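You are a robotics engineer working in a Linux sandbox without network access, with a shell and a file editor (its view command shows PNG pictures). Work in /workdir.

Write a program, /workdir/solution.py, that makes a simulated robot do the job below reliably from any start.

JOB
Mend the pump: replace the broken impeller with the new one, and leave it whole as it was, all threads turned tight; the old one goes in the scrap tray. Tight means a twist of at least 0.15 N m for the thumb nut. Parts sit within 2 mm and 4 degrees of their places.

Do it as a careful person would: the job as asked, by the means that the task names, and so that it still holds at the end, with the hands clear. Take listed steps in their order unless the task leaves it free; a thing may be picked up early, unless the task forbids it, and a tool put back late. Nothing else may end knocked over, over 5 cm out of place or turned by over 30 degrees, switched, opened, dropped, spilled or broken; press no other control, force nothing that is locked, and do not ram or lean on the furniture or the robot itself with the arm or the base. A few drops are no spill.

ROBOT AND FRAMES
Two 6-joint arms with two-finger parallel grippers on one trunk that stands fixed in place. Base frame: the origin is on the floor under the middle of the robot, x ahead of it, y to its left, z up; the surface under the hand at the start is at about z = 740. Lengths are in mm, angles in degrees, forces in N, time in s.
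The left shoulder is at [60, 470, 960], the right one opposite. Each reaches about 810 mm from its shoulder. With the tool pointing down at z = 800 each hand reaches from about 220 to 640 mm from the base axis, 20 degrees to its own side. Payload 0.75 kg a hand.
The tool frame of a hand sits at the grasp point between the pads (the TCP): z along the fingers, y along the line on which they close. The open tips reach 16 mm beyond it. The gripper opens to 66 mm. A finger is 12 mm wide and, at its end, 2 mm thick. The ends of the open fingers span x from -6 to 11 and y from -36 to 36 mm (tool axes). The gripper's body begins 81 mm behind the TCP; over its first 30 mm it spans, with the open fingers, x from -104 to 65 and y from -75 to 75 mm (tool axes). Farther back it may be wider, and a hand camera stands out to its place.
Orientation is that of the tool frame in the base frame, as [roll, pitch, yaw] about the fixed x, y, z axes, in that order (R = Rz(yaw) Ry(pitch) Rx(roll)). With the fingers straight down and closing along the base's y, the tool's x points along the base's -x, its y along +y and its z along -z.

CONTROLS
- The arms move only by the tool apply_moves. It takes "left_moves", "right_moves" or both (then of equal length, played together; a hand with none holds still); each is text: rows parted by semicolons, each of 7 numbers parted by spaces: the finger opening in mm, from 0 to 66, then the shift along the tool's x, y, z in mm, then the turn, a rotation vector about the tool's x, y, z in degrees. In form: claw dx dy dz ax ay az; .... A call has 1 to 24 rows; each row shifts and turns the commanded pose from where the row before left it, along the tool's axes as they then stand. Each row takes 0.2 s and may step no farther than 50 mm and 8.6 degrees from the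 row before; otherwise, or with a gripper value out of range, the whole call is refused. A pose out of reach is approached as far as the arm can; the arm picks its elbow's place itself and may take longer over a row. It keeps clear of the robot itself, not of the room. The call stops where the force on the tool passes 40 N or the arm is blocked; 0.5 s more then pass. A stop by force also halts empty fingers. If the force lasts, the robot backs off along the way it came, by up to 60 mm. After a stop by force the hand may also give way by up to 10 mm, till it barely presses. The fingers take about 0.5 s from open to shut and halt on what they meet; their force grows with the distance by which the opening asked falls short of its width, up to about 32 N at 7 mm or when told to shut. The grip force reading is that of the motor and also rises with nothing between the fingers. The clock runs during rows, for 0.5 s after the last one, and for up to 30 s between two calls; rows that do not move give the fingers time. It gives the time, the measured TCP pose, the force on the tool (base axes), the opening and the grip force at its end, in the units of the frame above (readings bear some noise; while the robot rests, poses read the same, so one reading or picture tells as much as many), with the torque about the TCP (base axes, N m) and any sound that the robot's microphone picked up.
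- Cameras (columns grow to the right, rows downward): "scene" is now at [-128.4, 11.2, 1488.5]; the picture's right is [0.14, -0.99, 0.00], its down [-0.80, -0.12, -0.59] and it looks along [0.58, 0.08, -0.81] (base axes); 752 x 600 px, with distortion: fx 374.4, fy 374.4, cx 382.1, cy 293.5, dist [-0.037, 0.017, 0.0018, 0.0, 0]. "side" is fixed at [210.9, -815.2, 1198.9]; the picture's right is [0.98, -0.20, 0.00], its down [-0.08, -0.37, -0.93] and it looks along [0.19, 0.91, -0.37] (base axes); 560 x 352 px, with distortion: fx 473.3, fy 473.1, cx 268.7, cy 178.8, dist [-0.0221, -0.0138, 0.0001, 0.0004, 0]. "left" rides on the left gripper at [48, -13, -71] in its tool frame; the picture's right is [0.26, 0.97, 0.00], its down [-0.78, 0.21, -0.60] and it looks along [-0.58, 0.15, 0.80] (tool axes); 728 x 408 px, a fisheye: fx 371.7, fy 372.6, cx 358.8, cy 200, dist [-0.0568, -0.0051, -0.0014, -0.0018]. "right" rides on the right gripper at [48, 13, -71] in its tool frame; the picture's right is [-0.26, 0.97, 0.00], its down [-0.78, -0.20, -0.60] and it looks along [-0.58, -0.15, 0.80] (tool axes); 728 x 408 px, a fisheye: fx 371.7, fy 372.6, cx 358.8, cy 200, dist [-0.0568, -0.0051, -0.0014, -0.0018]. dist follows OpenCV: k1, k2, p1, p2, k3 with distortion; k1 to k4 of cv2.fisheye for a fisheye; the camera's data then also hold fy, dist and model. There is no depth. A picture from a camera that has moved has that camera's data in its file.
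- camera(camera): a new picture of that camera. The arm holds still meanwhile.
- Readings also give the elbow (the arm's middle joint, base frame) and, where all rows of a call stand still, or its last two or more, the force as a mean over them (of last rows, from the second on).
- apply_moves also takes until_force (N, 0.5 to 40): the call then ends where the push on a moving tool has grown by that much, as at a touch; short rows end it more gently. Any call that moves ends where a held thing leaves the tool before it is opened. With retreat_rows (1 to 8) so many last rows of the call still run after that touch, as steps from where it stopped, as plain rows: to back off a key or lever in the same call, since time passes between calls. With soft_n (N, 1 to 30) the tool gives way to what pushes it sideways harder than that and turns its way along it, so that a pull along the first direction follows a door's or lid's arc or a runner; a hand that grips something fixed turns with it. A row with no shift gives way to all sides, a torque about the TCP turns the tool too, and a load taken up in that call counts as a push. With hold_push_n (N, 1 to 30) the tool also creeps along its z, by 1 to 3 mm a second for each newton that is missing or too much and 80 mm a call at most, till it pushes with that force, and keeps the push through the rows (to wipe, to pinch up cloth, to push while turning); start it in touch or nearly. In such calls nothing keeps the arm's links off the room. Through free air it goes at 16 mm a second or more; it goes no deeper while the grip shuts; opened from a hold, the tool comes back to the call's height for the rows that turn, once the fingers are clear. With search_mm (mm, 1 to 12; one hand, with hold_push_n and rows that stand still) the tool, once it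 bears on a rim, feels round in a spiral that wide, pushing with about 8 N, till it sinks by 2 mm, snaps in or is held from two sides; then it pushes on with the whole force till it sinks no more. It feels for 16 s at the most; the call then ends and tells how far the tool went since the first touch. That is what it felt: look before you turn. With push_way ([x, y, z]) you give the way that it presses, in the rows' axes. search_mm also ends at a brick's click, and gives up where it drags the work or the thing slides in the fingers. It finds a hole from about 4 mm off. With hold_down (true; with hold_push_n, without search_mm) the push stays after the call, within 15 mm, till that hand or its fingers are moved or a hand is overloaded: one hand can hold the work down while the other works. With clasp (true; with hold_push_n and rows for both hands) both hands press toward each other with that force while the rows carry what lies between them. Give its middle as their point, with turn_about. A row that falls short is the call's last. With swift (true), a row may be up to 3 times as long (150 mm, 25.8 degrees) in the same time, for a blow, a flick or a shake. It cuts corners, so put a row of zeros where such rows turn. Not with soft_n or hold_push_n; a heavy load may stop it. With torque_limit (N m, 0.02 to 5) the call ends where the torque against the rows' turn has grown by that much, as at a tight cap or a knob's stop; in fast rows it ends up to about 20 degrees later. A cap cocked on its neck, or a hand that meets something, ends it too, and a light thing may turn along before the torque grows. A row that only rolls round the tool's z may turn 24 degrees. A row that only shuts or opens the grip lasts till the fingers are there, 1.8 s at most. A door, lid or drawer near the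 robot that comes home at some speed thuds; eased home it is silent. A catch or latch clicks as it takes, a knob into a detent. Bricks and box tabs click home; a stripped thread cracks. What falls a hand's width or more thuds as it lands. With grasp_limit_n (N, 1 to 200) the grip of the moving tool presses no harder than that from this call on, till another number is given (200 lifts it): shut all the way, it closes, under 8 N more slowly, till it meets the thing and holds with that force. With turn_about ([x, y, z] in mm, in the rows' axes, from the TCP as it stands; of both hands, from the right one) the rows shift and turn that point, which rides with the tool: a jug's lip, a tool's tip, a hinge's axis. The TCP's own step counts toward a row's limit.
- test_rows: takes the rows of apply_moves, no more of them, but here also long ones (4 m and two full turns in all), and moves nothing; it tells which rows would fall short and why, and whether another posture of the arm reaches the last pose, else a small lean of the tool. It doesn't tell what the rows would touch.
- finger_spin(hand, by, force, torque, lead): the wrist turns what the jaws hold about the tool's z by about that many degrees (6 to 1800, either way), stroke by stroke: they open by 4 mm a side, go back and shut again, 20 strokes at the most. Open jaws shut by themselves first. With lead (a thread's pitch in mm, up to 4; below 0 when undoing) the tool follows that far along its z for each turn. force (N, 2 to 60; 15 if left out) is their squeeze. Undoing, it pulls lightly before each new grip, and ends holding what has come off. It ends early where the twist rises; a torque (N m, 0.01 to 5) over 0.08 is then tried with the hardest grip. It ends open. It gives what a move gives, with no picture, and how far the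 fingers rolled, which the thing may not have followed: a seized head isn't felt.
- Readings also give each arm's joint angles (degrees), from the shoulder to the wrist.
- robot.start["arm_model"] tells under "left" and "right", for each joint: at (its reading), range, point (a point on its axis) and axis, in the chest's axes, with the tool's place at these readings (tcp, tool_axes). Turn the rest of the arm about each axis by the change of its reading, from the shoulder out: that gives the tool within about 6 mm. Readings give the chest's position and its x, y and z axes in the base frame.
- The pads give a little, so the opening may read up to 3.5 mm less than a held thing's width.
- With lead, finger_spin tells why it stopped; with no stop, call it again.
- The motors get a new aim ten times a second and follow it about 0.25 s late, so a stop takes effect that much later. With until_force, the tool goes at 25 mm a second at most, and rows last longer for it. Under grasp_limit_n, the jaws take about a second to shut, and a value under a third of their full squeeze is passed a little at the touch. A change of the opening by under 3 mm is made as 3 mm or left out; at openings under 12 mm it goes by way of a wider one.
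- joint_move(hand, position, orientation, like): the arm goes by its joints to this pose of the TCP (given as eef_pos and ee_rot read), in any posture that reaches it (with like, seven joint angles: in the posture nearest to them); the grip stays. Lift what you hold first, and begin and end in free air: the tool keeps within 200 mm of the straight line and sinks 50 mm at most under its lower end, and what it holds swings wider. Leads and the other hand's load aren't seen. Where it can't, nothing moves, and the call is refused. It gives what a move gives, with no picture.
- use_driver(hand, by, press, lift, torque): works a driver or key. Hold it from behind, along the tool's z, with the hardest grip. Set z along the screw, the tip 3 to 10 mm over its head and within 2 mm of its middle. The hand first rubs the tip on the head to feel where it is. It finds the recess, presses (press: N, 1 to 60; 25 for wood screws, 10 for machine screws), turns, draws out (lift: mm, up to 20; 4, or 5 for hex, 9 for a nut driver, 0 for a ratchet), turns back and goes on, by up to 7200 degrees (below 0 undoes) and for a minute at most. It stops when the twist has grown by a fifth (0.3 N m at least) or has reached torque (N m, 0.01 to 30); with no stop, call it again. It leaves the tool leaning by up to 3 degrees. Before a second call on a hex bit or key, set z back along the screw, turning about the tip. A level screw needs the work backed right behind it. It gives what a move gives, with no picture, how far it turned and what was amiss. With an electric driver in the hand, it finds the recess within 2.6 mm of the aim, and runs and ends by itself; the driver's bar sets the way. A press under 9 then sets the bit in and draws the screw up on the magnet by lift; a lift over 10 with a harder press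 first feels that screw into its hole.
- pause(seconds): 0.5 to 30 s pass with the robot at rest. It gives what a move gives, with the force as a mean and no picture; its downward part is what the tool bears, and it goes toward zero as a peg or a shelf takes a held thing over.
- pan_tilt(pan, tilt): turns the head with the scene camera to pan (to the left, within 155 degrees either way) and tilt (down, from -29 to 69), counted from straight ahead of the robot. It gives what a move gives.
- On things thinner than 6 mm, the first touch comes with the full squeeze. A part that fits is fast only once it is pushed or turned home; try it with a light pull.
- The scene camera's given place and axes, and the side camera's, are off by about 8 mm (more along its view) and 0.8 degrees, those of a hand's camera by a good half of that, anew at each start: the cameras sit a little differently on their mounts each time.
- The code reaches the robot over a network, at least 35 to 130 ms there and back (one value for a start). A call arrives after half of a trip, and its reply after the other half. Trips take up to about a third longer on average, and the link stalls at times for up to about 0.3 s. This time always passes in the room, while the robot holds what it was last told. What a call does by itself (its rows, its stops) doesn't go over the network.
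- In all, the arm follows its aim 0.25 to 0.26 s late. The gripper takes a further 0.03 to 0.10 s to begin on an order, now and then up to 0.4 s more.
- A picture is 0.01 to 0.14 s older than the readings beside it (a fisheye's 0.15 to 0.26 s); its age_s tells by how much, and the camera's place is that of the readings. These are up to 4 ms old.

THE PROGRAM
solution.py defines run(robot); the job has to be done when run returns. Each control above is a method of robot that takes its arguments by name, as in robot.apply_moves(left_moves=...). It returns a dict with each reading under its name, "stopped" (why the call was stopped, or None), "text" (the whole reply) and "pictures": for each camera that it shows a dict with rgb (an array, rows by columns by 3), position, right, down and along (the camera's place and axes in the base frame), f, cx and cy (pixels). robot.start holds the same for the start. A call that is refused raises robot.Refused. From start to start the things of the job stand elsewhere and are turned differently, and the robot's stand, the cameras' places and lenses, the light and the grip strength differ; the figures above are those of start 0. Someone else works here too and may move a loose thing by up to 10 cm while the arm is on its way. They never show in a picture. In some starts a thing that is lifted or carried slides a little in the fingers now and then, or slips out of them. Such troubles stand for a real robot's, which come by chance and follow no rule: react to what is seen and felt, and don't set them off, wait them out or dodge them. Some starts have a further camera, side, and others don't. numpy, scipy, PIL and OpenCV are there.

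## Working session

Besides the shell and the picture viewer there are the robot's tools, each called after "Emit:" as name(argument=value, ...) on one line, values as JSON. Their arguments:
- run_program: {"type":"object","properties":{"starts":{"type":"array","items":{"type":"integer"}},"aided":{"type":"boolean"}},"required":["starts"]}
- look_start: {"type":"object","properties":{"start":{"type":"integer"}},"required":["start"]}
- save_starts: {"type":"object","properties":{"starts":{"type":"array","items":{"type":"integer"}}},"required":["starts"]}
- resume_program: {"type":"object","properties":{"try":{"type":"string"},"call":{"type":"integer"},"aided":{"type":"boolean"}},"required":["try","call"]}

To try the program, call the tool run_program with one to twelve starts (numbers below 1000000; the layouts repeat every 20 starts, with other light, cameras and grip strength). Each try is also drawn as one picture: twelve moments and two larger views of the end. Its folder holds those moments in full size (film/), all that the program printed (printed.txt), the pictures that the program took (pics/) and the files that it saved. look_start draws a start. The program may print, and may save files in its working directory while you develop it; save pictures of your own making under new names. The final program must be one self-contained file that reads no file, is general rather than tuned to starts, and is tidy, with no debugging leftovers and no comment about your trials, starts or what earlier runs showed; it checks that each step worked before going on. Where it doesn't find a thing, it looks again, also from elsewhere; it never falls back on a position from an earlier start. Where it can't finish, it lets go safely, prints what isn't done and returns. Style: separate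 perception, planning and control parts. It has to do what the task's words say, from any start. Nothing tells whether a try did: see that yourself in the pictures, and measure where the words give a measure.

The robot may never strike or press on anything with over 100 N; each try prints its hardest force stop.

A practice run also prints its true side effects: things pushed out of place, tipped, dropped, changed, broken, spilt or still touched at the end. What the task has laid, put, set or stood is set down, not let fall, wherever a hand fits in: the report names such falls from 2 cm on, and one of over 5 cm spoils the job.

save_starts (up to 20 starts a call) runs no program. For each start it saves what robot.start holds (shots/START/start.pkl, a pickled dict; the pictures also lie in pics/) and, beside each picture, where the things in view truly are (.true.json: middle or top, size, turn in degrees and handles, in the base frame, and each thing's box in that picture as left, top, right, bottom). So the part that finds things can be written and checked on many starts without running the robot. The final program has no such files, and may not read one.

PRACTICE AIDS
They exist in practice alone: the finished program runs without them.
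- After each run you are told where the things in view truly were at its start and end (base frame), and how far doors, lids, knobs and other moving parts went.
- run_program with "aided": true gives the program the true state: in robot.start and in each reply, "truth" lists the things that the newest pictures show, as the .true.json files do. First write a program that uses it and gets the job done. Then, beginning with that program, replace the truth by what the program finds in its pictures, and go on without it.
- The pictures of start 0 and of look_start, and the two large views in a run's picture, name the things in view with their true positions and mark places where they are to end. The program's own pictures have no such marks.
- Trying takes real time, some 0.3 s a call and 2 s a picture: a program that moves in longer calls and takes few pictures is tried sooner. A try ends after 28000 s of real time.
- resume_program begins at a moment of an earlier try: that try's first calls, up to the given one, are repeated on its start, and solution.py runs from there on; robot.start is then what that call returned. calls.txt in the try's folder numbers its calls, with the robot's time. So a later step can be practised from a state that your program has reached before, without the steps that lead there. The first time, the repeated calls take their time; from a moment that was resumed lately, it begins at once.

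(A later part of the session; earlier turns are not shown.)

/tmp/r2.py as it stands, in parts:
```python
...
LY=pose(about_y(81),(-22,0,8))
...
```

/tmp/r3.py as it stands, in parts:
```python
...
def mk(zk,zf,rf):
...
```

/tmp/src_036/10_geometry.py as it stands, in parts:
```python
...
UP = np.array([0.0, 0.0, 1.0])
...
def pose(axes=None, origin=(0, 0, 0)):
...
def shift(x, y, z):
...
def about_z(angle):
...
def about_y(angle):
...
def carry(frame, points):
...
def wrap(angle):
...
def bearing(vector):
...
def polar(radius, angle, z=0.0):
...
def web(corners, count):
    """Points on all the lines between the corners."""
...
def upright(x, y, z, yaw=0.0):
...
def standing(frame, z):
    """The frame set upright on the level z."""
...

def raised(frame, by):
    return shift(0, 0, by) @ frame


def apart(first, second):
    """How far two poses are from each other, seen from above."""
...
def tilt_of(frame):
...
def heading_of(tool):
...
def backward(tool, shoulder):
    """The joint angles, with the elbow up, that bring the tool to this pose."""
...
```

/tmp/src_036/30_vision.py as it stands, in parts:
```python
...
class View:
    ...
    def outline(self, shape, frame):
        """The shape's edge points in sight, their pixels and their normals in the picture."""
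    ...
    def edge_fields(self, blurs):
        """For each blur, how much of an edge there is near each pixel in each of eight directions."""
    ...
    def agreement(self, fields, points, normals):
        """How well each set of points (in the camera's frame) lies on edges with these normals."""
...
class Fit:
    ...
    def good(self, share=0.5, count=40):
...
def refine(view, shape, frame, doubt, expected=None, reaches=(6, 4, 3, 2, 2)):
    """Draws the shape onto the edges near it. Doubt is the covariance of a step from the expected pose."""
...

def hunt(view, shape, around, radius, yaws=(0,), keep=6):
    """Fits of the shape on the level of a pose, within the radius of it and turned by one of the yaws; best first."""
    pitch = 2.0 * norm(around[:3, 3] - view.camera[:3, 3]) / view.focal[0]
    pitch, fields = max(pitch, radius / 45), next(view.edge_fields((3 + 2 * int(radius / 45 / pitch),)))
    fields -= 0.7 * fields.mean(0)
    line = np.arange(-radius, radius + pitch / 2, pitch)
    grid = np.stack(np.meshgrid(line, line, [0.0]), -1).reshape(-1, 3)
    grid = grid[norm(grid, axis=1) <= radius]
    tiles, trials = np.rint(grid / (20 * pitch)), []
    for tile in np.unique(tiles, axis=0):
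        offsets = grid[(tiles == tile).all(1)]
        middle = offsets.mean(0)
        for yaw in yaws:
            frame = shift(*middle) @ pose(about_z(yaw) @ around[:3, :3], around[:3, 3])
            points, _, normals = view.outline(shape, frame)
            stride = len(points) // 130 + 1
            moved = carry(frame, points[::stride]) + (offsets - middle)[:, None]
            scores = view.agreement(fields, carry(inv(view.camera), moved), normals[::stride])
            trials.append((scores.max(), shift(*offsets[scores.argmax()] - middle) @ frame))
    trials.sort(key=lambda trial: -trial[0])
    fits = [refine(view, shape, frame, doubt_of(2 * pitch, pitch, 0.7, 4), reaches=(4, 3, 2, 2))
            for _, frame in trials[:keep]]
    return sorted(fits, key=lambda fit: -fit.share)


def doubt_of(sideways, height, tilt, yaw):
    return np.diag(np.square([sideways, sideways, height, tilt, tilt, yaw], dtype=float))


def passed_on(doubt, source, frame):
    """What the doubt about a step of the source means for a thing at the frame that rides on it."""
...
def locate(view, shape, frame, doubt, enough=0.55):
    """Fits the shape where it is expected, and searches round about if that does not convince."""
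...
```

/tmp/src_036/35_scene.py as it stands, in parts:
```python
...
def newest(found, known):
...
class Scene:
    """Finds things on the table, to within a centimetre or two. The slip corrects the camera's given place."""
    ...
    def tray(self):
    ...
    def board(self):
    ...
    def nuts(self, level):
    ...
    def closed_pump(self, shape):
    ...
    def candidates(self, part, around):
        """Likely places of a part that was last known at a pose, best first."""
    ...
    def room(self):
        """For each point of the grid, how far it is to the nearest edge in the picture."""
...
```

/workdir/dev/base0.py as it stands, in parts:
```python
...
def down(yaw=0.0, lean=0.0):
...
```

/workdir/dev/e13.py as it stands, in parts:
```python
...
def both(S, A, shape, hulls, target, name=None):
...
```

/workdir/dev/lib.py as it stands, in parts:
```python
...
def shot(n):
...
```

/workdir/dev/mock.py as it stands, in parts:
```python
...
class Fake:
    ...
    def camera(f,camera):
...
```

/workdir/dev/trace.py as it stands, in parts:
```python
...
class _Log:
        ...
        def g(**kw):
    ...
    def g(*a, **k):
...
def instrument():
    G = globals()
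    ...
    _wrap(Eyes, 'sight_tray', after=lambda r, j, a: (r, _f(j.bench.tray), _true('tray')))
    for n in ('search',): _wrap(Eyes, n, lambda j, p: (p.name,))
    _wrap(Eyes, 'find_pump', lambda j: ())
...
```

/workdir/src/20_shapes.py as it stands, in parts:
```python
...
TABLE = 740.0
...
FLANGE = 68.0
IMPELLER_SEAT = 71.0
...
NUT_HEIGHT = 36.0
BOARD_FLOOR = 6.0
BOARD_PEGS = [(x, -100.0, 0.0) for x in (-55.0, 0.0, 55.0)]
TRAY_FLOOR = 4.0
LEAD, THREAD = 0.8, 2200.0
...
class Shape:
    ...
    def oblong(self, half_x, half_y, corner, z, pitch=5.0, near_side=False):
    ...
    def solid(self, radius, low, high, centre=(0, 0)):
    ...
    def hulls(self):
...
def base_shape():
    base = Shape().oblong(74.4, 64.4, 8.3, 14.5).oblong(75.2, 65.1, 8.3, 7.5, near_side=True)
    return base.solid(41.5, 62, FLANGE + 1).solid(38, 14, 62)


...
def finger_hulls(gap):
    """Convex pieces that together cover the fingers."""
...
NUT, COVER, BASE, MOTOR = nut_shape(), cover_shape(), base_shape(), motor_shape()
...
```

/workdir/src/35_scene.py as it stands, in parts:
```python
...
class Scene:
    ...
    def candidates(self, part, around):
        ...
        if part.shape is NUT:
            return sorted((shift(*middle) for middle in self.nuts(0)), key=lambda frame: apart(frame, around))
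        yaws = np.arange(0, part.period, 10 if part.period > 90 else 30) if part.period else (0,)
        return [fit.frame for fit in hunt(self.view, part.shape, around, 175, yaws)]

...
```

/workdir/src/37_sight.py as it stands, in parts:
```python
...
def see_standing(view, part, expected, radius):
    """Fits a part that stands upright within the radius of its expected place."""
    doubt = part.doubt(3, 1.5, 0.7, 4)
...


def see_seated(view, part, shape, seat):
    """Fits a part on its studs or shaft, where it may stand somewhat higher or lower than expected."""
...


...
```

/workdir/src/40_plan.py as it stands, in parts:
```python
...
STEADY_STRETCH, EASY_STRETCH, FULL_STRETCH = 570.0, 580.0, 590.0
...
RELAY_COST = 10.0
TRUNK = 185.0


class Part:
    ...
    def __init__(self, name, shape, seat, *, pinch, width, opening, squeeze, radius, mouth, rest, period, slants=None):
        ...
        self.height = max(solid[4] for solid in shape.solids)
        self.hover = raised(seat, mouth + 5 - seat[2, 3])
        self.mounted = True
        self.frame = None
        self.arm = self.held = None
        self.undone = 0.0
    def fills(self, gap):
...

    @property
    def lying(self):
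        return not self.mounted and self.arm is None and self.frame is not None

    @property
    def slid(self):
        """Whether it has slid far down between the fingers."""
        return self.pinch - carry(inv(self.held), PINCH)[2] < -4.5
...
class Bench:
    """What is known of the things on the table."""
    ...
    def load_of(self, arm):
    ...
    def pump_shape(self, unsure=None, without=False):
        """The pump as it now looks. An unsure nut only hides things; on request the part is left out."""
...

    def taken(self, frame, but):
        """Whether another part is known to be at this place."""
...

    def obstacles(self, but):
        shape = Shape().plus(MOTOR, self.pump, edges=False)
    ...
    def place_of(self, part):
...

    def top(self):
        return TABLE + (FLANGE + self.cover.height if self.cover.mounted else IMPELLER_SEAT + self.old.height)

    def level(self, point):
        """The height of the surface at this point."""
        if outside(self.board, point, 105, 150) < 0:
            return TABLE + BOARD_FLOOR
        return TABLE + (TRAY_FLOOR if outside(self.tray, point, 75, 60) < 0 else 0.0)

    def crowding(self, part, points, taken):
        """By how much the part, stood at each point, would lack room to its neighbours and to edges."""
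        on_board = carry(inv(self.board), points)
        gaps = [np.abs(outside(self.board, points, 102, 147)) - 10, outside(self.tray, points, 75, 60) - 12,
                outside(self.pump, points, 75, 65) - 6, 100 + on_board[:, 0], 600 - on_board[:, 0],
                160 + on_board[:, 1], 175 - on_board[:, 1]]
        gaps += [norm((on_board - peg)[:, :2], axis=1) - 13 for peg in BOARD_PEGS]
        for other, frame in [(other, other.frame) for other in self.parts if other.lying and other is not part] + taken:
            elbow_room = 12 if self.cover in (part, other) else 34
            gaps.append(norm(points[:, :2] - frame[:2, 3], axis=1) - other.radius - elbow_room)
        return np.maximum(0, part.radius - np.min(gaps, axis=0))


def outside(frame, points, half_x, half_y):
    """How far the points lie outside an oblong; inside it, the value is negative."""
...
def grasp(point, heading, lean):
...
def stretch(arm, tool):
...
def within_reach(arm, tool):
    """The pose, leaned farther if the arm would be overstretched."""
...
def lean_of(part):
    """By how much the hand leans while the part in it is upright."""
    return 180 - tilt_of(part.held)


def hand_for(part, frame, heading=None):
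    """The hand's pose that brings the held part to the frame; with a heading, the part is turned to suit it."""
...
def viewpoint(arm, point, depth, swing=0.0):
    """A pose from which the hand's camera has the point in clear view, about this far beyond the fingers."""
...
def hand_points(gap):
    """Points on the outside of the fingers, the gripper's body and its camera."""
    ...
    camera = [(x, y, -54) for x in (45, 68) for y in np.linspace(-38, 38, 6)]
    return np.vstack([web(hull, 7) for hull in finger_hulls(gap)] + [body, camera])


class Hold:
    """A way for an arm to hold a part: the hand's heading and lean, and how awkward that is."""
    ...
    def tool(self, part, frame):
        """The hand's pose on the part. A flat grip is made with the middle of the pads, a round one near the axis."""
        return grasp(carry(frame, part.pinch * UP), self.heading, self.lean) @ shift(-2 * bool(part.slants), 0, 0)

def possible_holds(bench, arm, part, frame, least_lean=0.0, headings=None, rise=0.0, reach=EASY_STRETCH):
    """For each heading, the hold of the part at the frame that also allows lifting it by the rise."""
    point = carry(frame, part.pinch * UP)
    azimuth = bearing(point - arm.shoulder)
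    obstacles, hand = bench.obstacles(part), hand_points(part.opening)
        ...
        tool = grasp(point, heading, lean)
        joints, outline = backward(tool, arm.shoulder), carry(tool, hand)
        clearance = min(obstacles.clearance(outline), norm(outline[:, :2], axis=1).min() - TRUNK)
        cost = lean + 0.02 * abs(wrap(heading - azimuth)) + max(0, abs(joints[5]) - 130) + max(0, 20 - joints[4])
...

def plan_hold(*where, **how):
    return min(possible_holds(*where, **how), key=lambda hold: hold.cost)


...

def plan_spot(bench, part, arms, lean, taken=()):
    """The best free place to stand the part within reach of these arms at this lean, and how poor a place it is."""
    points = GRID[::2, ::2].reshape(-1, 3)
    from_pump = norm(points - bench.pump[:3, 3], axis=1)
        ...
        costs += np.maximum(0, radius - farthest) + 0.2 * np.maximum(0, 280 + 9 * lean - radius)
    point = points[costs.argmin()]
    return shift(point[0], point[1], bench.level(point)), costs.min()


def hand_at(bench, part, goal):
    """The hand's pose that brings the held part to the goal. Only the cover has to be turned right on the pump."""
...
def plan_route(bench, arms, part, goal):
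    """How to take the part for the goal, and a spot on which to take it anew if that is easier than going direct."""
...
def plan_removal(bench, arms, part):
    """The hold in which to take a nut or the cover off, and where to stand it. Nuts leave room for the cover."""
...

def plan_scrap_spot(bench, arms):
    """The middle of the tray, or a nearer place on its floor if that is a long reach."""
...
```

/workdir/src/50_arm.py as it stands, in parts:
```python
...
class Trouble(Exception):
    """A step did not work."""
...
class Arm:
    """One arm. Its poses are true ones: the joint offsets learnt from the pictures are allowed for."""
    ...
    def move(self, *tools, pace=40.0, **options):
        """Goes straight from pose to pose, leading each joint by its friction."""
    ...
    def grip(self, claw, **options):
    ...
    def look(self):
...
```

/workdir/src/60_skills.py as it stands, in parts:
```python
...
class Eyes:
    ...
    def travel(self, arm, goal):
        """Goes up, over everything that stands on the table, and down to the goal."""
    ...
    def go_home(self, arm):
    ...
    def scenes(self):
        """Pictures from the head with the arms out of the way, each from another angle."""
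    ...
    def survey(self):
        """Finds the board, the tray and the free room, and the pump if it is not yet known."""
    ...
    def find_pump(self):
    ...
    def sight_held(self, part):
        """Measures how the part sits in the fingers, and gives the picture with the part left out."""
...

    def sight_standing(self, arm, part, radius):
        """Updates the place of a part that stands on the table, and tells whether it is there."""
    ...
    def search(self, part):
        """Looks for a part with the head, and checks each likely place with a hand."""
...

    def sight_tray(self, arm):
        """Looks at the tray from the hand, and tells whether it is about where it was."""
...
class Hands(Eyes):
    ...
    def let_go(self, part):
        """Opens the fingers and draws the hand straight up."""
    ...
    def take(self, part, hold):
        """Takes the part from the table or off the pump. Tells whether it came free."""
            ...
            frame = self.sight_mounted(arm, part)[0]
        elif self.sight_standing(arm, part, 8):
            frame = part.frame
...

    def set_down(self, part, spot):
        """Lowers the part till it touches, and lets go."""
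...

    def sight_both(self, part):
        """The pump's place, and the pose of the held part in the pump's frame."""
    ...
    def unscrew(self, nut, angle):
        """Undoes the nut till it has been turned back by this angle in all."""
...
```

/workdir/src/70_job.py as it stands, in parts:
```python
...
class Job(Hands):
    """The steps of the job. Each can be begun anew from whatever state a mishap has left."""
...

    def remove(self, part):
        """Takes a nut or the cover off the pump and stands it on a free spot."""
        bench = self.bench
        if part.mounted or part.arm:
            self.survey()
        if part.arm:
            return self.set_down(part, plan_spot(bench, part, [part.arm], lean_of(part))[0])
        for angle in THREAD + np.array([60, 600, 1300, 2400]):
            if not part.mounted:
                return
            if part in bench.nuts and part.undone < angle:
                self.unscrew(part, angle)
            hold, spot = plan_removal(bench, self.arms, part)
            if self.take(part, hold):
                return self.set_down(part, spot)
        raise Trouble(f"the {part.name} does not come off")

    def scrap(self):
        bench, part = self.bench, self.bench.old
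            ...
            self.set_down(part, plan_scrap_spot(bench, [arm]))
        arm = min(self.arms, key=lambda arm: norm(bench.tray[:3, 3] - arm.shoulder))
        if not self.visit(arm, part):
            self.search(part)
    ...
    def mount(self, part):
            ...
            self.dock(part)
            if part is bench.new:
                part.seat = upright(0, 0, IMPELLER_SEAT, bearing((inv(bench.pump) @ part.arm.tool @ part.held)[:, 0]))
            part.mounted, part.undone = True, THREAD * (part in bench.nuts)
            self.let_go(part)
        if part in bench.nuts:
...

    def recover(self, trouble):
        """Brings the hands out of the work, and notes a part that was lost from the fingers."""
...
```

```bash
cd /workdir; cp -r src /workdir/dev/src_040; python3 - <<'E'
import re
p='src/30_vision.py'; s=open(p).read()
old=s[s.index('def hunt('):s.index('def doubt_of(')]
new='''def hunt(view, shape, around, radius, yaws=(0,), keep=6, rest=np.eye(4)):
    """Fits of the shape on the level of a pose, within the radius of it and turned by one of the yaws; best first.

    The rest is the shape's pose over its spot on that level.
    """
    pitch = 2.0 * norm(around[:3, 3] - view.camera[:3, 3]) / view.focal[0]
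    pitch, fields = max(pitch, radius / 45), next(view.edge_fields((3 + 2 * int(radius / 45 / pitch),)))
    fields -= 0.7 * fields.mean(0)
    line = np.arange(-radius, radius + pitch / 2, pitch)
    grid = np.stack(np.meshgrid(line, line, [0.0]), -1).reshape(-1, 3)
    grid = grid[norm(grid, axis=1) <= radius]
    tiles, trials = np.rint(grid / (20 * pitch)), []
    for tile in np.unique(tiles, axis=0):
        offsets = grid[(tiles == tile).all(1)]
        middle = offsets.mean(0)
        for yaw in yaws:
            frame = pose(about_z(yaw) @ around[:3, :3], around[:3, 3] + middle) @ rest
            points, _, normals = view.outline(shape, frame)
            stride = len(points) // 130 + 1
            moved = carry(frame, points[::stride]) + (offsets - middle)[:, None]
            scores = view.agreement(fields, carry(inv(view.camera), moved), normals[::stride])
            trials.append((scores.max(), shift(*offsets[scores.argmax()] - middle) @ frame))
    trials.sort(key=lambda trial: -trial[0])
    doubt = passed_on(doubt_of(2 * pitch, pitch, 0.7, 4), np.eye(4), rest)
    fits = [refine(view, shape, frame, doubt, reaches=(4, 3, 2, 2)) for _, frame in trials[:keep]]
    return sorted(fits, key=lambda fit: -fit.share)


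'''
open(p,'w').write(s.replace(old,new))
E
cat > /tmp/r4.py <<'E'
exec(open('/tmp/r3.py').read().split('import itertools')[0])
ims=[]
for name,v,p in cases:
  out=[]
  for shape in (NUT,mk(24.6,0.6,8.1)):
    for st in (12,8):
        t0=time.time(); G=hunt(v,shape,shift(*p),30,range(0,360,st),8,LY); 
        b=max((locate(v,shape,g.frame,passed_on(doubt_of(3,1.5,1,6),np.eye(4),LY),.65) for g in G[:2]),key=lambda f:f.share)
        out.append('%.2f %.2f ->%.2f %4.0f'%(G[0].share,G[1].share,b.share,bearing(b.frame[:,2])))
  print(name,' | '.join(out),carry(b.frame,(0,0,20)))
E
python3 /tmp/r4.py
```

```text
6.2 0.72 0.70 ->0.73 -136 | 0.72 0.71 ->0.73 -136 | 0.79 0.79 ->0.80 -136 | 0.79 0.79 ->0.80 -136 [486.3  154.63 750.76]
6.2 0.83 0.82 ->0.82 -136 | 0.82 0.80 ->0.80 -136 | 0.87 0.85 ->0.87 -136 | 0.83 0.83 ->0.84 -136 [486.25 154.39 750.41]
6.2 0.63 0.53 ->0.70 -137 | 0.68 0.56 ->0.67 -136 | 0.80 0.78 ->0.80 -136 | 0.81 0.80 ->0.81 -136 [486.67 154.79 750.69]
18 0.89 0.60 ->0.89 -179 | 0.89 0.89 ->0.89 -179 | 0.93 0.58 ->0.92 -179 | 0.93 0.92 ->0.92 -179 [464.34 170.46 750.1 ]
18 0.85 0.59 ->0.85 -178 | 0.84 0.80 ->0.85 -178 | 0.83 0.54 ->0.83 -178 | 0.84 0.80 ->0.83 -178 [464.25 170.06 750.76]
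18 0.86 0.71 ->0.86  -90 | 0.69 0.66 ->0.70 -179 | 0.78 0.53 ->0.77 -179 | 0.77 0.76 ->0.78 -179 [464.31 170.45 751.58]
21 0.70 0.45 ->0.73   10 | 0.70 0.49 ->0.73   10 | 0.82 0.45 ->0.82   11 | 0.81 0.76 ->0.81   11 [388.16 178.45 756.35]
21 0.82 0.56 ->0.79   10 | 0.81 0.56 ->0.79   10 | 0.90 0.60 ->0.89   10 | 0.92 0.76 ->0.89   10 [387.77 178.24 756.47]
21 0.78 0.47 ->0.85   10 | 0.81 0.47 ->0.85   10 | 0.82 0.49 ->0.81   10 | 0.83 0.81 ->0.80   11 [387.88 178.22 756.25]
21 0.89 0.56 ->0.90   10 | 0.85 0.56 ->0.90   10 | 0.82 0.51 ->0.85   10 | 0.82 0.70 ->0.85   10 [387.97 178.19 755.74]
21 0.77 0.49 ->0.79   10 | 0.78 0.49 ->0.79   10 | 0.82 0.57 ->0.82   10 | 0.82 0.75 ->0.83   10 [387.92 178.24 756.15]
```

```bash
cd /workdir; python3 - <<'E'
import glob,re,numpy as np,collections
R=collections.defaultdict(list)
for f in glob.glob('runs/038_*/dev.txt')+glob.glob('runs/040_*/dev.txt'):
    for l in open(f):
        m=re.search(r'see_standing> (\S+)/(\d+) d .*\((\S+) (\S+) (\S+) y.*true \[(\S+), (\S+), (\S+)\]',l)
        if m:
            s,c,x,y,z,X,Y,Z=map(float,m.groups()); h=Z-z
            kind='nut' if c<100 else 'cover' if h>20 else 'imp'
            ok=np.hypot(x-X,y-Y)<(30 if kind=='cover' else 22) and 't81' not in l
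            R[kind,ok].append((s,c))
for k,v in sorted(R.items()):
    v=np.array(v); print(k,len(v),np.sort(v[:,0])[:8] if k[1] else np.sort(v[:,0])[-8:],'median',np.median(v[:,0]),'count min',v[:,1].min())
E
```

```text
('cover', True) 72 [0.75 0.77 0.77 0.79 0.8  0.81 0.81 0.82] median 0.87 count min 253.0
('imp', np.False_) 7 [0.03 0.07 0.12 0.15 0.16 0.16 0.21] median 0.15 count min 271.0
('imp', True) 159 [0.07 0.29 0.64 0.64 0.64 0.69 0.7  0.7 ] median 0.83 count min 210.0
('nut', np.False_) 23 [0.41 0.42 0.42 0.43 0.43 0.46 0.48 0.57] median 0.33 count min 0.0
('nut', True) 195 [0.6  0.63 0.64 0.65 0.65 0.65 0.65 0.65] median 0.75 count min 58.0
```

```bash
cd /workdir; python3 - <<'E'
def sub(p,old,new,n=1):
    s=open(p).read(); assert s.count(old)==n,(p,old,s.count(old)); open(p,'w').write(s.replace(old,new))
def between(p,a,b,new):
    s=open(p).read(); i=s.index(a); j=s.index(b,i); open(p,'w').write(s[:i]+new+s[j:])

# shapes
sub('src/20_shapes.py','BOARD_FLOOR = 6.0\n','ON_SIDE, ON_HEAD = pose(about_y(81), (-20, 0, 8)), pose(about_y(180), (0, 0, NUT_HEIGHT))\nPLATE_TOP = 14.5\nBOARD_FLOOR = 6.0\n')
sub('src/20_shapes.py','oblong(74.4, 64.4, 8.3, 14.5)','oblong(74.4, 64.4, 8.3, PLATE_TOP)')

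# scene
sub('src/35_scene.py','''            return sorted((shift(*middle) for middle in self.nuts(0)), key=lambda frame: apart(frame, around))
''','''            frames = sorted((shift(*middle) for middle in self.nuts(0)), key=partial(apart, around))
            return [frame for frame in frames if apart(frame, around) < 250]
''')

# sight
sub('src/37_sight.py','''def see_seated(''','''def see_any_way(view, part, spot, radius):
    """Fits a part that rests within the radius of a spot, in whichever way it can rest."""
    rests = [(np.eye(4), part.yaws)] + [(ON_SIDE, range(0, 360, 10)), (ON_HEAD, (0,))] * (part.shape is NUT)
    fits = [locate(view, part.shape, guess.frame, passed_on(doubt_of(3, 1.5, 1, 5), np.eye(4), rest), 0.65)
            for rest, yaws in rests for guess in hunt(view, part.shape, spot, radius, yaws, 8, rest)[:2]]
    return [fit for fit in fits if fit.good(0.62)]


def see_seated(''')
sub('src/37_sight.py','"""Fits a part that stands upright within the radius of its expected place."""','"""Fits a part that stands as expected, within the radius of that place."""')

# plan
P='src/40_plan.py'
sub(P,'TRUNK = 185.0\n','TRUNK = 185.0\nBACK_LEAN, FORWARD_LEAN = -34.0, 45.0\n')
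sub(P,'''    @property
    def lying(self):''','''    def grip_point(self, frame):
        """Where the fingers meet the part. On its head it is taken higher up, so that they clear the table."""
        return carry(frame, (self.pinch - 5 * (tilt_of(frame) > 135)) * UP)

    @property
    def loose(self):''')
sub(P,'''    @property
    def slid(self):''','''    @property
    def fallen(self):
        """Whether it is a nut that lies on its side or head, or is held as such a one was found."""
        return self.shape is NUT and (abs(lean_of(self)) > 38 if self.arm else self.loose and tilt_of(self.frame) > 45)

    @property
    def slid(self):''')
s=open(P).read().replace('.lying','.loose'); open(P,'w').write(s)
between(P,'    def top(self):','    def crowding(','''    def top(self):
        """The height of the tallest thing on the table. A part that was lost counts as being where it was lost."""
        pump = TABLE + (FLANGE + self.cover.height if self.cover.mounted else IMPELLER_SEAT + self.old.height)
        return max([pump] + [part.frame[2, 3] + part.height for part in self.parts if part.loose])

    def level(self, point):
        """The height of the surface at this point."""
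        surfaces = (self.board, 105, 150, BOARD_FLOOR), (self.tray, 75, 60, TRAY_FLOOR), (self.pump, 75, 65, PLATE_TOP)
        return TABLE + max(z * (outside(frame, point, x, y) < 0) for frame, x, y, z in surfaces)

    def spots_near(self, point, radius):
        """The point, set on the level of each surface that lies within the radius of it."""
        levels = {self.level(point + polar(far, angle)) for far in (0, radius + 12) for angle in range(0, 360, 45)}
        return [shift(point[0], point[1], level) for level in levels]

    def margin(self, points):
        """How far the points lie within the open part of the table, which the board marks out."""
        x, y = carry(inv(self.board), points).T[:2]
        return np.min([100 + x, 600 - x, 160 + y, 175 - y], axis=0)

''')
sub(P,'''                outside(self.pump, points, 75, 65) - 6, 100 + on_board[:, 0], 600 - on_board[:, 0],
                160 + on_board[:, 1], 175 - on_board[:, 1]]
''','''                outside(self.pump, points, 75, 65) - 6, self.margin(points)]
''')
sub(P,'''    """By how much the hand leans while the part in it is upright."""
    return 180 - tilt_of(part.held)
''','''    """By how much the hand leans forward while the part in it is upright."""
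    return np.degrees(np.arctan2(-part.held[0, 2], -part.held[2, 2]))
''')
sub(P,'''    return np.vstack([web(hull, 7) for hull in finger_hulls(gap)] + [body, camera])
''','''    return np.vstack([web(hull, 7) for hull in finger_hulls(gap)] + [body, np.add(body, (0, 0, -30)), camera])


def awkwardness(arm, tool, outline, obstacles):
    """How near a pose of the hand, which then has this outline, comes to the joints' limits and to obstacles."""
    joints = backward(tool, arm.shoulder)
    clearance = min(obstacles.clearance(outline), norm(outline[:, :2], axis=1).min() - TRUNK)
    strain = max(0, abs(joints[3]) - 60) + max(0, 20 - joints[4]) + max(0, abs(joints[5]) - 130)
    return strain + 0.5 * max(0, 12 - clearance) + 4 * max(0, 3 - clearance)
''')
sub(P,"grasp(carry(frame, part.pinch * UP), self.heading, self.lean)","grasp(part.grip_point(frame), self.heading, self.lean)")
sub(P,"    point = carry(frame, part.pinch * UP)\n    azimuth","    point = part.grip_point(frame)\n    azimuth")
between(P,'        joints, outline = backward(tool, arm.shoulder), carry(tool, hand)\n        clearance','\n\ndef plan_hold','''        cost = lean + 0.02 * abs(wrap(heading - azimuth)) + awkwardness(arm, tool, carry(tool, hand), obstacles)
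        yield Hold(arm, heading, lean, cost)
''')
sub(P,'''def plan_spot(bench, part, arms, lean, taken=()):
    """The best free place to stand the part within reach of these arms at this lean, and how poor a place it is."""
''','''def rate_spots(bench, part, arms, lean, taken=()):
    """Points all over the table, and how poor a place each is to stand the part for these arms at this lean."""
''')
sub(P,'''    point = points[costs.argmin()]
    return shift(point[0], point[1], bench.level(point)), costs.min()
''','''    return points, costs


def plan_spot(bench, *what, **how):
    """The best free place to stand a part, and how poor a place it is."""
    points, costs = rate_spots(bench, *what, **how)
    return bench.spot_at(points[costs.argmin()]), costs.min()
''')
sub(P,'''    def spots_near(self''','''    def spot_at(self, point):
        return shift(point[0], point[1], self.level(point))

    def spots_near(self''')
sub(P,'''def plan_scrap_spot(''','''def leaned_holds(bench, arm, nut, point, headings, lean):
    """For each heading, the hold on a fallen nut at this lean. The hand comes so low that flat things count, too."""
    obstacles, hand = bench.obstacles(nut), hand_points(nut.opening)
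    for peg in BOARD_PEGS:
        obstacles.solid(4, TABLE, TABLE + 30, carry(bench.board, peg))
    for heading in headings:
        tool = grasp(point, heading, lean)
        outline = carry(tool, hand)
        low = outline[outline[:, 2] < point[2] + 45]
        rims = np.abs(outside(bench.tray, low[low[:, 2] < TABLE + 45], 75, 60)).min(initial=10)
        cost = max(0, stretch(arm, raised(tool, 45)) - STEADY_STRETCH) + max(0, -25 - bench.margin(low).min())
        yield Hold(arm, heading, lean, cost + 2 * (10 - rims) + awkwardness(arm, tool, outline, obstacles))


def plan_fallen_hold(bench, arms, nut):
    """The hold across the knob of a fallen nut: leaned back if there is room for that, and else from above."""
    point, knob = nut.grip_point(nut.frame), bearing(nut.frame[:, 2])
    headings = np.arange(0, 360, 15) if tilt_of(nut.frame) > 135 else np.array([knob])
    holds = [hold for arm in arms for hold in leaned_holds(bench, arm, nut, point, headings, BACK_LEAN)]
    if min(hold.cost for hold in holds) > 8:
        holds = [hold for arm in arms for lean in (0, -12, 12, -24, 24)
                 for hold in leaned_holds(bench, arm, nut, point, np.r_[headings, headings + 180], lean)]
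    return min(holds, key=lambda hold: hold.cost + 0.2 * abs(hold.lean))


def plan_righting(bench, nut):
    """How to leave a fallen nut that is held: upright if the hand can lean so far, and else on its side.

    Place and heading are such that the hand has room to lean back for taking the nut anew, and forward to stand it up.
    """
    points, costs = rate_spots(bench, nut, [nut.arm], 0)
    chosen = np.argsort(costs)[:1200:20]
    options, headings = [], range(0, 360, 20)
    for point, poorness in zip(points[chosen], costs[chosen]):
        spot = bench.spot_at(point)
        back, forward = (leaned_holds(bench, nut.arm, nut, carry(spot, height * UP), headings, lean)
                         for height, lean in ((10, BACK_LEAN), (20, FORWARD_LEAN)))
        options += [(poorness + a.cost + b.cost, spot, a.heading) for a, b in zip(back, forward)]
    _, spot, heading = min(options, key=lambda option: option[0])
    lean = lean_of(nut)
    if abs(lean) > 55:
        heading, lean = heading + 180 * (lean < 0), np.clip(lean - 81 * np.sign(lean), BACK_LEAN, FORWARD_LEAN - 5)
    frame = grasp(spot[:3, 3], heading, lean) @ nut.held
    return raised(frame, spot[2, 3] - carry(frame, np.vstack(NUT.hulls()))[:, 2].min())


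def plan_scrap_spot(''')

# geometry
sub('src/10_geometry.py','''def raised(frame, by):''','''def resting(frame, z):
    """The frame set on the level z, and upright if it nearly is."""
    return standing(frame, z) if tilt_of(frame) < 30 else raised(frame, z - frame[2, 3])


def raised(frame, by):''')

# skills
P='src/60_skills.py'
between(P,'    def sight_standing(','    def sight_tray(','''    def sight_loose(self, arm, part, expected, radius):
        """Updates the place of a part that rests on the table, and tells whether it is there."""
        bench, view = self.bench, arm.look()
        fit = see_standing(view, part, expected, radius)
        fits = [fit] if fit.good() and not bench.taken(fit.frame, part) else []
        if not fits or fit.share < 0.7:
            for spot in bench.spots_near(carry(expected, part.height / 2 * UP), radius):
                fits += [other for other in see_any_way(view, part, spot, radius + 10)
                         if not bench.taken(other.frame, part) and not (fits and other.share < fits[0].share + 0.1)]
        if fits:
            frame = max(fits, key=lambda fit: fit.share).frame
            part.frame = resting(frame, frame[2, 3])
        return bool(fits)

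    def visit(self, arm, part, expected):
        """Looks down on a place, and tells whether the part is there."""
        point = carry(expected, part.height * UP)
        near_pump = apart(expected, self.bench.pump) < 130
        arm.claw = part.opening
        self.travel(arm, viewpoint(arm, point, max(80, near_pump * (self.bench.top() + 35 - point[2]))))
        return self.sight_loose(arm, part, expected, 30)

    def nearest_arm(self, frame):
        return min(self.arms, key=lambda arm: norm(frame[:3, 3] - arm.shoulder))

    def likely_places(self, part):
        """Places where the head sees something like the part, and then places all round its last one."""
        bench = self.bench
        around = raised(bench.board, BOARD_FLOOR) if part.frame is None else bench.spot_at(part.frame[:3, 3])
        for scene in self.scenes():
            yield from [guess for guess in scene.candidates(part, around) if not bench.taken(guess, part)][:4]
        for radius in (0, 60, 120):
            for angle in np.linspace(0, 360, radius // 10 or 1, endpoint=False):
                yield shift(*polar(radius, angle)) @ around

    def search(self, part):
        """Looks for a part that is not where it was, and checks each likely place with a hand."""
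        bench, visited = self.bench, []
        for guess in self.likely_places(part):
            point = guess[:3, 3]
            open_table = bench.margin(point) > -45 and norm(point[:2]) > TRUNK + 45 and apart(guess, bench.pump) > 45
            if open_table and all(apart(guess, other) > 15 for other in visited):
                visited.append(guess)
                if self.visit(self.nearest_arm(guess), part, standing(guess, bench.level(point))):
                    return
        raise Trouble(f"the {part.name} is nowhere to be seen")

''')
sub(P,"elif self.sight_standing(arm, part, 8):","elif self.sight_loose(arm, part, part.frame, 8):")
between(P,'    def set_down(','    def sight_both(','''    def set_down(self, part, spot, any_yaw=True):
        """Lowers the part till it touches, and lets go."""
        arm, bench = part.arm, self.bench
        heading = heading_of(hand_at(bench, part, spot)) if any_yaw else None
        self.travel(arm, hand_for(part, raised(spot, 30), heading))
        try:
            self.sight_held(part)
            clear = 8
        except Trouble:
            if not part.fills(arm.gap):
                raise
            clear = 24
        goal = hand_for(part, spot, heading)
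        arm.move(raised(goal, clear), pace=8)
        lag = arm.tool[2, 3] - goal[2, 3] - clear
        for height in range(clear - 11 if clear < 12 else clear - 5, -25, -4):
            arm.move(raised(goal, height - lag), pace=3)
            if arm.tool[2, 3] > goal[2, 3] + height + 2.5:
                break
        part.frame = resting(arm.tool @ part.held, spot[2, 3])
        self.let_go(part)
        if not self.sight_loose(arm, part, part.frame, 8):
            print(f"The {part.name} does not stand where it was set down.")

    def put_aside(self, part, arms):
        """Sets the held part down within reach of these arms, or a fallen nut as near to upright as can be."""
        if part.fallen:
            self.set_down(part, plan_righting(self.bench, part), any_yaw=False)
        else:
            self.set_down(part, plan_spot(self.bench, part, arms, lean_of(part))[0])

    def fetch(self, part, goal):
        """Gets the part into a hand that can bring it to the goal, by way of the table if no one arm does both."""
        bench = self.bench
        for _ in range(12):
            if part.arm:
                reaches = not part.fallen and stretch(part.arm, hand_at(bench, part, goal)) < FULL_STRETCH + 4
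                if reaches and not part.slid:
                    return
                self.put_aside(part, [part.arm] if reaches else self.arms)
                continue
            if part.frame is None or part.loose and not self.visit(self.taker(part, goal), part, part.frame):
                self.search(part)
            if part.fallen:
                self.take(part, plan_fallen_hold(bench, self.arms, part))
                continue
            hold, spot = plan_route(bench, self.arms, part, goal)
            self.take(part, hold)
            if spot is not None:
                self.set_down(part, spot)
        raise Trouble(f"the {part.name} cannot be brought to its place")

''')
E
grep -n "sight_standing\|\.lying\|visit(" src/*.py
```

```text
src/60_skills.py:126:    def visit(self, arm, part, expected):
src/60_skills.py:155:                if self.visit(self.nearest_arm(guess), part, standing(guess, bench.level(point))):
src/60_skills.py:260:            if part.frame is None or part.loose and not self.visit(self.taker(part, goal), part, part.frame):
src/70_job.py:46:        if not (part.lying and in_tray(bench, part.frame)):
src/70_job.py:54:        if not self.visit(arm, part):
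```

```bash
cd /workdir; cat > dev/ed.py <<'E'
def sub(p,old,new,n=1):
    s=open(p).read(); assert s.count(old)==n,(p,old,s.count(old)); open(p,'w').write(s.replace(old,new))
def between(p,a,b,new):
    s=open(p).read(); i=s.index(a); j=s.index(b,i) if b else len(s); open(p,'w').write(s[:i]+new+s[j:])
E
python3 - <<'E'
import sys; sys.path.insert(0,'dev')
from ed import *
P='src/40_plan.py'
between(P,'    def taken(self','    def obstacles(','''    def taken(self, frame, part):
        """Whether another part of this kind is known to be at this place."""
        alike = [other for other in self.parts if other is not part and other.radius == part.radius]
        return any((other.mounted or other.loose) and apart(frame, self.place_of(other)) < 15 for other in alike)

    def note_mounted(self, part, frame):
        """Notes that the part has come to rest on its studs or shaft."""
        if part in (self.old, self.new):
            part.seat = upright(0, 0, IMPELLER_SEAT, bearing((inv(self.pump) @ frame)[:, 0]))
        part.mounted, part.undone = True, THREAD * (part in self.nuts)

''')
sub(P,'''        self.mounted = True
        self.frame = None
''','''        self.mounted, self.lost = True, False
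        self.frame = None
''')
sub(P,"        self.hover = raised(seat, mouth + 5 - seat[2, 3])\n","        self.hover = resting(seat, mouth + 5)\n")

P='src/60_skills.py'
sub(P,"            part.frame = resting(frame, frame[2, 3])\n","            part.frame, part.lost = resting(frame, frame[2, 3]), False\n")
sub(P,'''            if part.frame is None or part.loose and not self.visit(self.taker(part, goal), part, part.frame):
                self.search(part)
''','''            if part.frame is None and not part.mounted:
                self.search(part)
            elif part.loose and not self.visit(plan_route(bench, self.arms, part, goal)[0].arm, part, part.frame):
                self.search(part)
''')
sub(P,'''    def sight_tray(self''','''    def find_lost(self, part):
        """Looks for a part that has slipped out of the fingers. Over the pump it may have dropped back on."""
        seat = self.bench.pump @ part.seat
        for level in (part.rest, part.mouth) if apart(part.frame, seat) < 40 else ():
            if self.visit(self.nearest_arm(seat), part, resting(seat, TABLE + level)):
                if apart(part.frame, seat) < 4 and abs(part.frame[2, 3] - TABLE - part.rest) < 5:
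                    self.bench.note_mounted(part, part.frame)
                return
        self.search(part)

    def sight_tray(self''')

P='src/70_job.py'
between(P,'    def remove(self','    def scrap(','''    def remove(self, part):
        """Takes a nut or the cover off the pump and stands it on a free spot."""
        bench = self.bench
        self.survey()
        if part.loose:
            if apart(part.frame, bench.pump) < 100:
                self.fetch(part, plan_spot(bench, part, self.arms, 0)[0])
                self.put_aside(part, [part.arm])
            return
        for angle in THREAD + np.array([60, 600, 1300, 2400]):
            if part in bench.nuts and part.undone < angle:
                self.unscrew(part, angle)
            hold, spot = plan_removal(bench, self.arms, part)
            if self.take(part, hold):
                return self.set_down(part, spot)
        raise Trouble(f"the {part.name} does not come off")

''')
sub(P,'part.lying','part.loose')
sub(P,'''        arm = min(self.arms, key=lambda arm: norm(bench.tray[:3, 3] - arm.shoulder))
        if not self.visit(arm, part):''','''        arm = self.nearest_arm(bench.tray)
        if not self.visit(arm, part, part.frame):''')
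sub(P,'''            if part is bench.new:
                part.seat = upright(0, 0, IMPELLER_SEAT, bearing((inv(bench.pump) @ part.arm.tool @ part.held)[:, 0]))
            part.mounted, part.undone = True, THREAD * (part in bench.nuts)
''','''            bench.note_mounted(part, part.arm.tool @ part.held)
''')
between(P,'    def recover(self',None,'''    def free_hands(self):
        """Draws the hands out of the work, sets down what they hold, and notes what has slipped out of them."""
        for arm in self.arms:
            arm.rest()
            part = self.bench.load_of(arm)
            if part and not part.fills(arm.gap):
                part.arm, part.frame, part.lost = None, arm.tool @ part.held, True
            if not (part and part.arm):
                arm.grip(np.clip(arm.gap + 10, 30, 66))
            if apart(arm.tool, arm.home) > 40:
                arm.move(within_reach(arm, raised(arm.tool, 30)), pace=5)
            if part and part.arm:
                self.put_aside(part, [arm])

    def recover(self, trouble):
        """Empties the hands and finds what has gone astray."""
        self.free_hands()
        if isinstance(trouble, PumpGone):
            self.find_pump()
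        for part in self.bench.parts:
            if part.lost:
                self.find_lost(part)

    def persist(self, action, attempts=7):
        """Does a step, beginning it anew after each mishap. Tells whether it was done."""
        trouble = None
        for _ in range(attempts):
            try:
                if trouble:
                    self.recover(trouble)
                action()
                return True
            except (Trouble, self.robot.Refused) as mishap:
                trouble = mishap
                print(f"Mishap: {mishap}.")
        return False

    def withdraw(self):
        """Sets down whatever is still held and takes the hands away."""
        for action in [self.free_hands] * 2 + [partial(self.go_home, arm) for arm in self.arms] * 2:
            try:
                action()
            except (Trouble, self.robot.Refused) as mishap:
                print(f"Mishap: {mishap}.")


def run(robot):
    job = Job(robot)
    steps = job.steps()
    while steps and job.persist(steps[0][1]):
        print(f"Done: {steps.pop(0)[0]}.")
    job.withdraw()
    if steps:
        print("Not done: " + "; ".join(name for name, _ in steps) + ".")
''')
E
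sed -i "s/for n in ('search',)/for n in ('search','find_lost')/" dev/trace.py
cat dev/mock.py
```

```text
"""Dry run with an ideal arm and mocked perception, to catch plain errors."""
import sys; sys.path.insert(0,'/workdir/dev')
exec(open('/workdir/dev/lib.py').read())
exec(open('/workdir/dev/trace.py').read())
s,t=shot(int(sys.argv[1]))
class Fake:
    class Refused(Exception): pass
    def __init__(f):
        f.start=s; f.r={k:v for k,v in s.items() if k!='pictures'}; f.r.update(stopped=None,text='',time=0)
        f.T={a:pose(Rotation.from_euler('xyz',s[a+'_ee_rot'],degrees=True).as_matrix(),s[a+'_eef_pos']) for a in('left','right')}
        f.M={a:inv(f.T[a])@View(s['pictures'][a]).camera for a in f.T}
    def rep(f,dt):
        for a,T in f.T.items(): f.r[a+'_eef_pos']=T[:3,3].copy(); f.r[a+'_ee_rot']=Rotation.from_matrix(T[:3,:3]).as_euler('xyz',degrees=True)
        f.r['time']+=dt; return dict(f.r)
    def apply_moves(f,**k):
        a='left' if 'left_moves' in k else 'right'; rows=np.array([[float(x) for x in r.split()] for r in k[a+'_moves'].split(';')])
        for r in rows:
            assert norm(r[1:4])<=50 and (norm(r[4:])<=8.6 or abs(r[6])<=24)
            if not ('until_force' in k or _T.stuck): f.T[a]=f.T[a]@step(r[1:])
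        _T.stuck=max(0,_T.stuck-1) if 'until_force' not in k else 2
        f.r[a+'_finger_gap']=rows[-1][0] or _T.width; f.r[a+'_torque']=f.T[a][:3,2]*(0.4 if rows[-1][0]==0 else .1)
        sh=np.array([60,470 if a=='left' else -470,960.]); j=backward(f.T[a],sh); d=norm(carry(f.T[a],(0,0,-HAND))-sh)
        if d>596 or j[4]<12 or abs(j[5])>172: say('LIMIT',d,j)
        return f.rep(.5+.2*len(rows))
    def joint_move(f,hand,position,orientation,like): f.T[hand]=pose(Rotation.from_euler('xyz',orientation,degrees=True).as_matrix(),position); return f.rep(.9)
    def pause(f,seconds): return f.rep(seconds)
    def pan_tilt(f,**k): return f.rep(1)
    def camera(f,camera):
        p=dict(s['pictures'][camera])
        if camera!='scene': C=f.T[camera]@f.M[camera]; p.update(position=C[:3,3],right=C[:3,0],down=C[:3,1],along=C[:3,2])
        return {'pictures':{camera:p}}
_T.stuck=0; _T.width=23; Arm.FRICTION=Arm.FRICTION*0; Arm.TRIM=Arm.TRIM*0
ok=lambda F:Fit(F,.9,100,np.eye(6)*.1)
see_pump=lambda v,sh,e:ok(e); see_standing=lambda v,p,e,r:ok(e); see_held=lambda v,p,t:ok(t@p.held); find_fingers=lambda v,t,g:ok(t)
see_seated=lambda v,p,sh,e:ok(raised(e,p.rise)); locate=lambda v,sh,e,d,*a:ok(e); Eyes.sight_tray=lambda j,a:True
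_take=Hands.take
def take(j,p,h):
    _T.width=p.width; r=_take(j,p,h); return r
Hands.take=take
_st=Hands.strokes
def st(j,n): _T.width=23; return _st(j,n)
Hands.strokes=st
Hands.height_of=lambda j,p: max(p.rest,(inv(j.bench.pump)@p.arm.tool@p.held)[2,3])
if 'scrap tray' not in t: Scene.tray=lambda s:upright(540,-260,TABLE,-90)
run(Fake(),'/tmp/mock.txt',False); print(_T.robot.now,len(_T.robot.log),sum(e[0]=='camera' for e in _T.robot.log))
```

```bash
cd /workdir; python3 - <<'E'
import sys; sys.path.insert(0,'dev')
from ed import *
P='src/70_job.py'
between(P,'    def persist(self',None,'''    def persist(self, action, remedy=None, attempts=7):
        """Does a step, beginning it anew after each mishap and its remedy. Tells whether it was done."""
        trouble = None
        for _ in range(attempts):
            try:
                if trouble and remedy:
                    remedy(trouble)
                action()
                return True
            except (Trouble, self.robot.Refused) as mishap:
                trouble = mishap
                print(f"Mishap: {mishap}.")
        return False

    def withdraw(self):
        self.free_hands()
        for arm in self.arms:
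            self.go_home(arm)


def run(robot):
    job = Job(robot)
    steps = job.steps()
    while steps and job.persist(steps[0][1], job.recover):
        print(f"Done: {steps.pop(0)[0]}.")
    job.persist(job.withdraw)
    if steps:
        print("Not done: " + "; ".join(name for name, _ in steps) + ".")
''')
E
cat dev/plans.py | head -30; timeout 500 python3 dev/mock.py 5 | tail -2; grep -c LIMIT /tmp/mock.txt
```

```text
import sys,time,types; sys.path.insert(0,'/workdir/dev')
from lib import *
ims=[]
for n in range(20):
    s,t=shot(n); rb=types.SimpleNamespace(start=s); arms=[Arm(rb,'left'),Arm(rb,'right')]
    B=Bench(); S=Scene(s['pictures']['scene'],(0,0,0)); B.pump=S.closed_pump(B.pump_shape()); B.board=S.board(); B.tray=newest(S.tray(),upright(540,-260,TABLE,-90)); B.room=S.room(); o=''; t0=time.time()
    B.new.frame=standing(S.candidates(B.new,raised(B.board,6))[0],TABLE+6)
    im=S.view.sample(S.view.rgb,S.ground)[...,::-1].copy(); im[B.room==0]//=2
    def mark(F,r,c): cv2.circle(im,(int((F[1,3]+600)/3),int((F[0,3]-180)/3)),int(r/3),c,2)
    for p in B.nuts:
        h=min((plan_hold(B,a,p,B.place_of(p),reach=STEADY_STRETCH) for a in arms),key=lambda h:h.cost); lo,hi=plan_sweep(B,p,h.arm,h.tool(p,B.place_of(p))); o+=' %s%2.0f:%3.0f'%(h.arm.side[0],h.lean,hi-lo)
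    o+=' |'
    for p in B.nuts+[B.cover]:
        h,sp=plan_removal(B,arms,p); sf=plan_spot(B,p,[h.arm],h.lean)[1]; p.mounted=False; p.frame=sp; mark(sp,p.radius,(0,255,0) if h.arm.side=='left' else (255,128,0)); o+=' %s%2.0f/%2.0f'%(h.arm.side[0],h.lean,sf)
    for p,goal in ((B.old,plan_scrap_spot(B,arms)),(B.new,B.pump@B.new.hover)):
        o+=' |'
        for k in range(3):
            h,sp=plan_route(B,arms,p,goal); o+=' %s%2.0f/%2.0f'%(h.arm.side[0],h.lean,h.cost); p.mounted=False
            if sp is None: break
            p.frame=sp@pose(about_z(bearing(sp[:3,3]-h.arm.shoulder))); mark(sp,24,(0,255,255) if p is B.new else (255,0,255))
        p.frame=goal
    B.new.mounted=True; o+=' |'
    for p in [B.cover]+B.nuts:
        h,sp=plan_route(B,arms,p,B.pump@p.hover); o+=' %s%2.0f/%2.0f%s'%(h.arm.side[0],h.lean,h.cost,'' if sp is None else 'R'); p.mounted=True
    print('%2d'%n,o,'%.0fs'%(time.time()-t0)); ims.append(im[::-1,::-1][30:,50:370])
cv2.imwrite('view/m.jpg',np.vstack([np.hstack(ims[k:k+5]) for k in range(0,20,5)]))
Done: screw thumb nut 3 tight.
1133.7000000000028 1081 95
0
```

```bash
cd /workdir; cat > dev/rplans.py <<'E'
import sys,time,types; sys.path.insert(0,'/workdir/dev')
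from lib import *
rnd=np.random.default_rng(0)
for n in range(0,20,2):
    s,t=shot(n); rb=types.SimpleNamespace(start=s); arms=[Arm(rb,'left'),Arm(rb,'right')]
    B=Bench(); S=Scene(s['pictures']['scene'],(0,0,0)); B.pump=S.closed_pump(B.pump_shape()); B.board=S.board(); B.tray=newest(S.tray(),upright(540,-260,TABLE,-90)); B.room=S.room()
    for p in B.nuts+[B.cover]:
        h,sp=plan_removal(B,arms,p); p.mounted=False; p.frame=sp
    B.old.mounted=False; B.old.frame=raised(B.tray,4); B.new.mounted=B.cover.mounted=True
    for p in B.nuts:
        park=p.frame; t0=time.time()
        while True:
            pt=park[:3,3]+polar(rnd.uniform(20,100),rnd.uniform(0,360))
            if B.margin(pt)>-30 and norm(pt[:2]-B.pump[:2,3])>75: break
        p.frame=B.spot_at(pt)@pose(about_z(rnd.uniform(0,360)))@(ON_HEAD if rnd.random()<.3 else ON_SIDE); o='%2d (%3.0f %4.0f) t%3.0f'%(n,*pt[:2],tilt_of(p.frame))
        for k in range(5):
            if not p.fallen: break
            h=plan_fallen_hold(B,arms,p); p.arm=h.arm; p.held=inv(h.tool(p,p.frame))@p.frame; g=plan_righting(B,p); T=hand_for(p,g); j=backward(T,h.arm.shoulder)
            o+=' | %s l%3.0f c%4.1f s%4.0f ->(%3.0f %4.0f) t%3.0f j3 %3.0f j4 %3.0f'%(h.arm.side[0],h.lean,h.cost,lean_of(p),*g[:2,3],tilt_of(g),j[3],j[4]); p.arm=None
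            p.frame=g if not 95<tilt_of(g)<133 else B.spot_at(carry(g,20*UP))@pose(about_z(bearing(g[:,2])))@ON_SIDE
        print(o,'%.0fs'%(time.time()-t0)); p.frame=park
E
timeout 550 python3 dev/rplans.py
```

```text
(no output)
```

```bash
cd /workdir; sed -i 's/range(0,20,2)/map(int,sys.argv[1:])/' dev/rplans.py; timeout 300 python3 -u -m cProfile -s cumtime dev/rplans.py 0 | head -24 | cut -c1-200
```

```text
 0 (339  214) t180 | l l-34 c 0.0 s 146 ->(419  128) t106 j3  36 j4  79 | l l-34 c 0.0 s  47 ->(432  150) t  0 j3  41 j4  86 13s
 0 (529   28) t 81 | r l 24 c20.1 s -57 ->(349 -209) t 81 j3  46 j4  33 | r l-34 c 1.9 s  47 ->(354 -240) t  0 j3 -31 j4  83 13s
 0 (328 -169) t180 | r l  0 c 0.0 s 180 ->(344 -168) t140 j3 -62 j4  47 | r l-34 c 0.0 s-174 ->(345 -167) t140 j3 -54 j4  43 | r l-34 c 0.0 s-174 ->(345 -165) t140 j3 -54 j4  43 | r l-34 c 0.0 s-175 -
         5775943 function calls (5760188 primitive calls) in 67.683 seconds

   Ordered by: cumulative time

   ncalls  tottime  percall  cumtime  percall filename:lineno(function)
    380/1    0.043    0.000   67.685   67.685 {built-in method builtins.exec}
        1    0.002    0.002   67.684   67.684 rplans.py:1(<module>)
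    21352    0.973    0.000   62.907    0.003 <string>:1071(leaned_holds)
        9    0.083    0.009   60.811    6.757 <string>:1096(plan_righting)
    21298    0.283    0.000   56.309    0.003 <string>:965(awkwardness)
    21298   51.475    0.002   53.055    0.002 <string>:226(clearance)
        9    0.002    0.000    2.374    0.264 <string>:1085(plan_fallen_hold)
      7/4    0.001    0.000    2.288    0.572 <string>:1059(plan_removal)
   158502    2.139    0.000    2.139    0.000 {method 'reduce' of 'numpy.ufunc' objects}
    69162    0.951    0.000    1.878    0.000 _linalg.py:2623(norm)
    22229    0.332    0.000    1.852    0.000 <string>:905(outside)
30208/29144    0.025    0.000    1.770    0.000 {built-in method builtins.min}
       56    0.000    0.000    1.748    0.031 <string>:996(plan_hold)
     1120    0.012    0.000    1.745    0.002 <string>:984(possible_holds)
   186084    1.452    0.000    1.536    0.000 <string>:60(carry)
        3    0.002    0.001    1.530    0.510 <string>:622(best)
```

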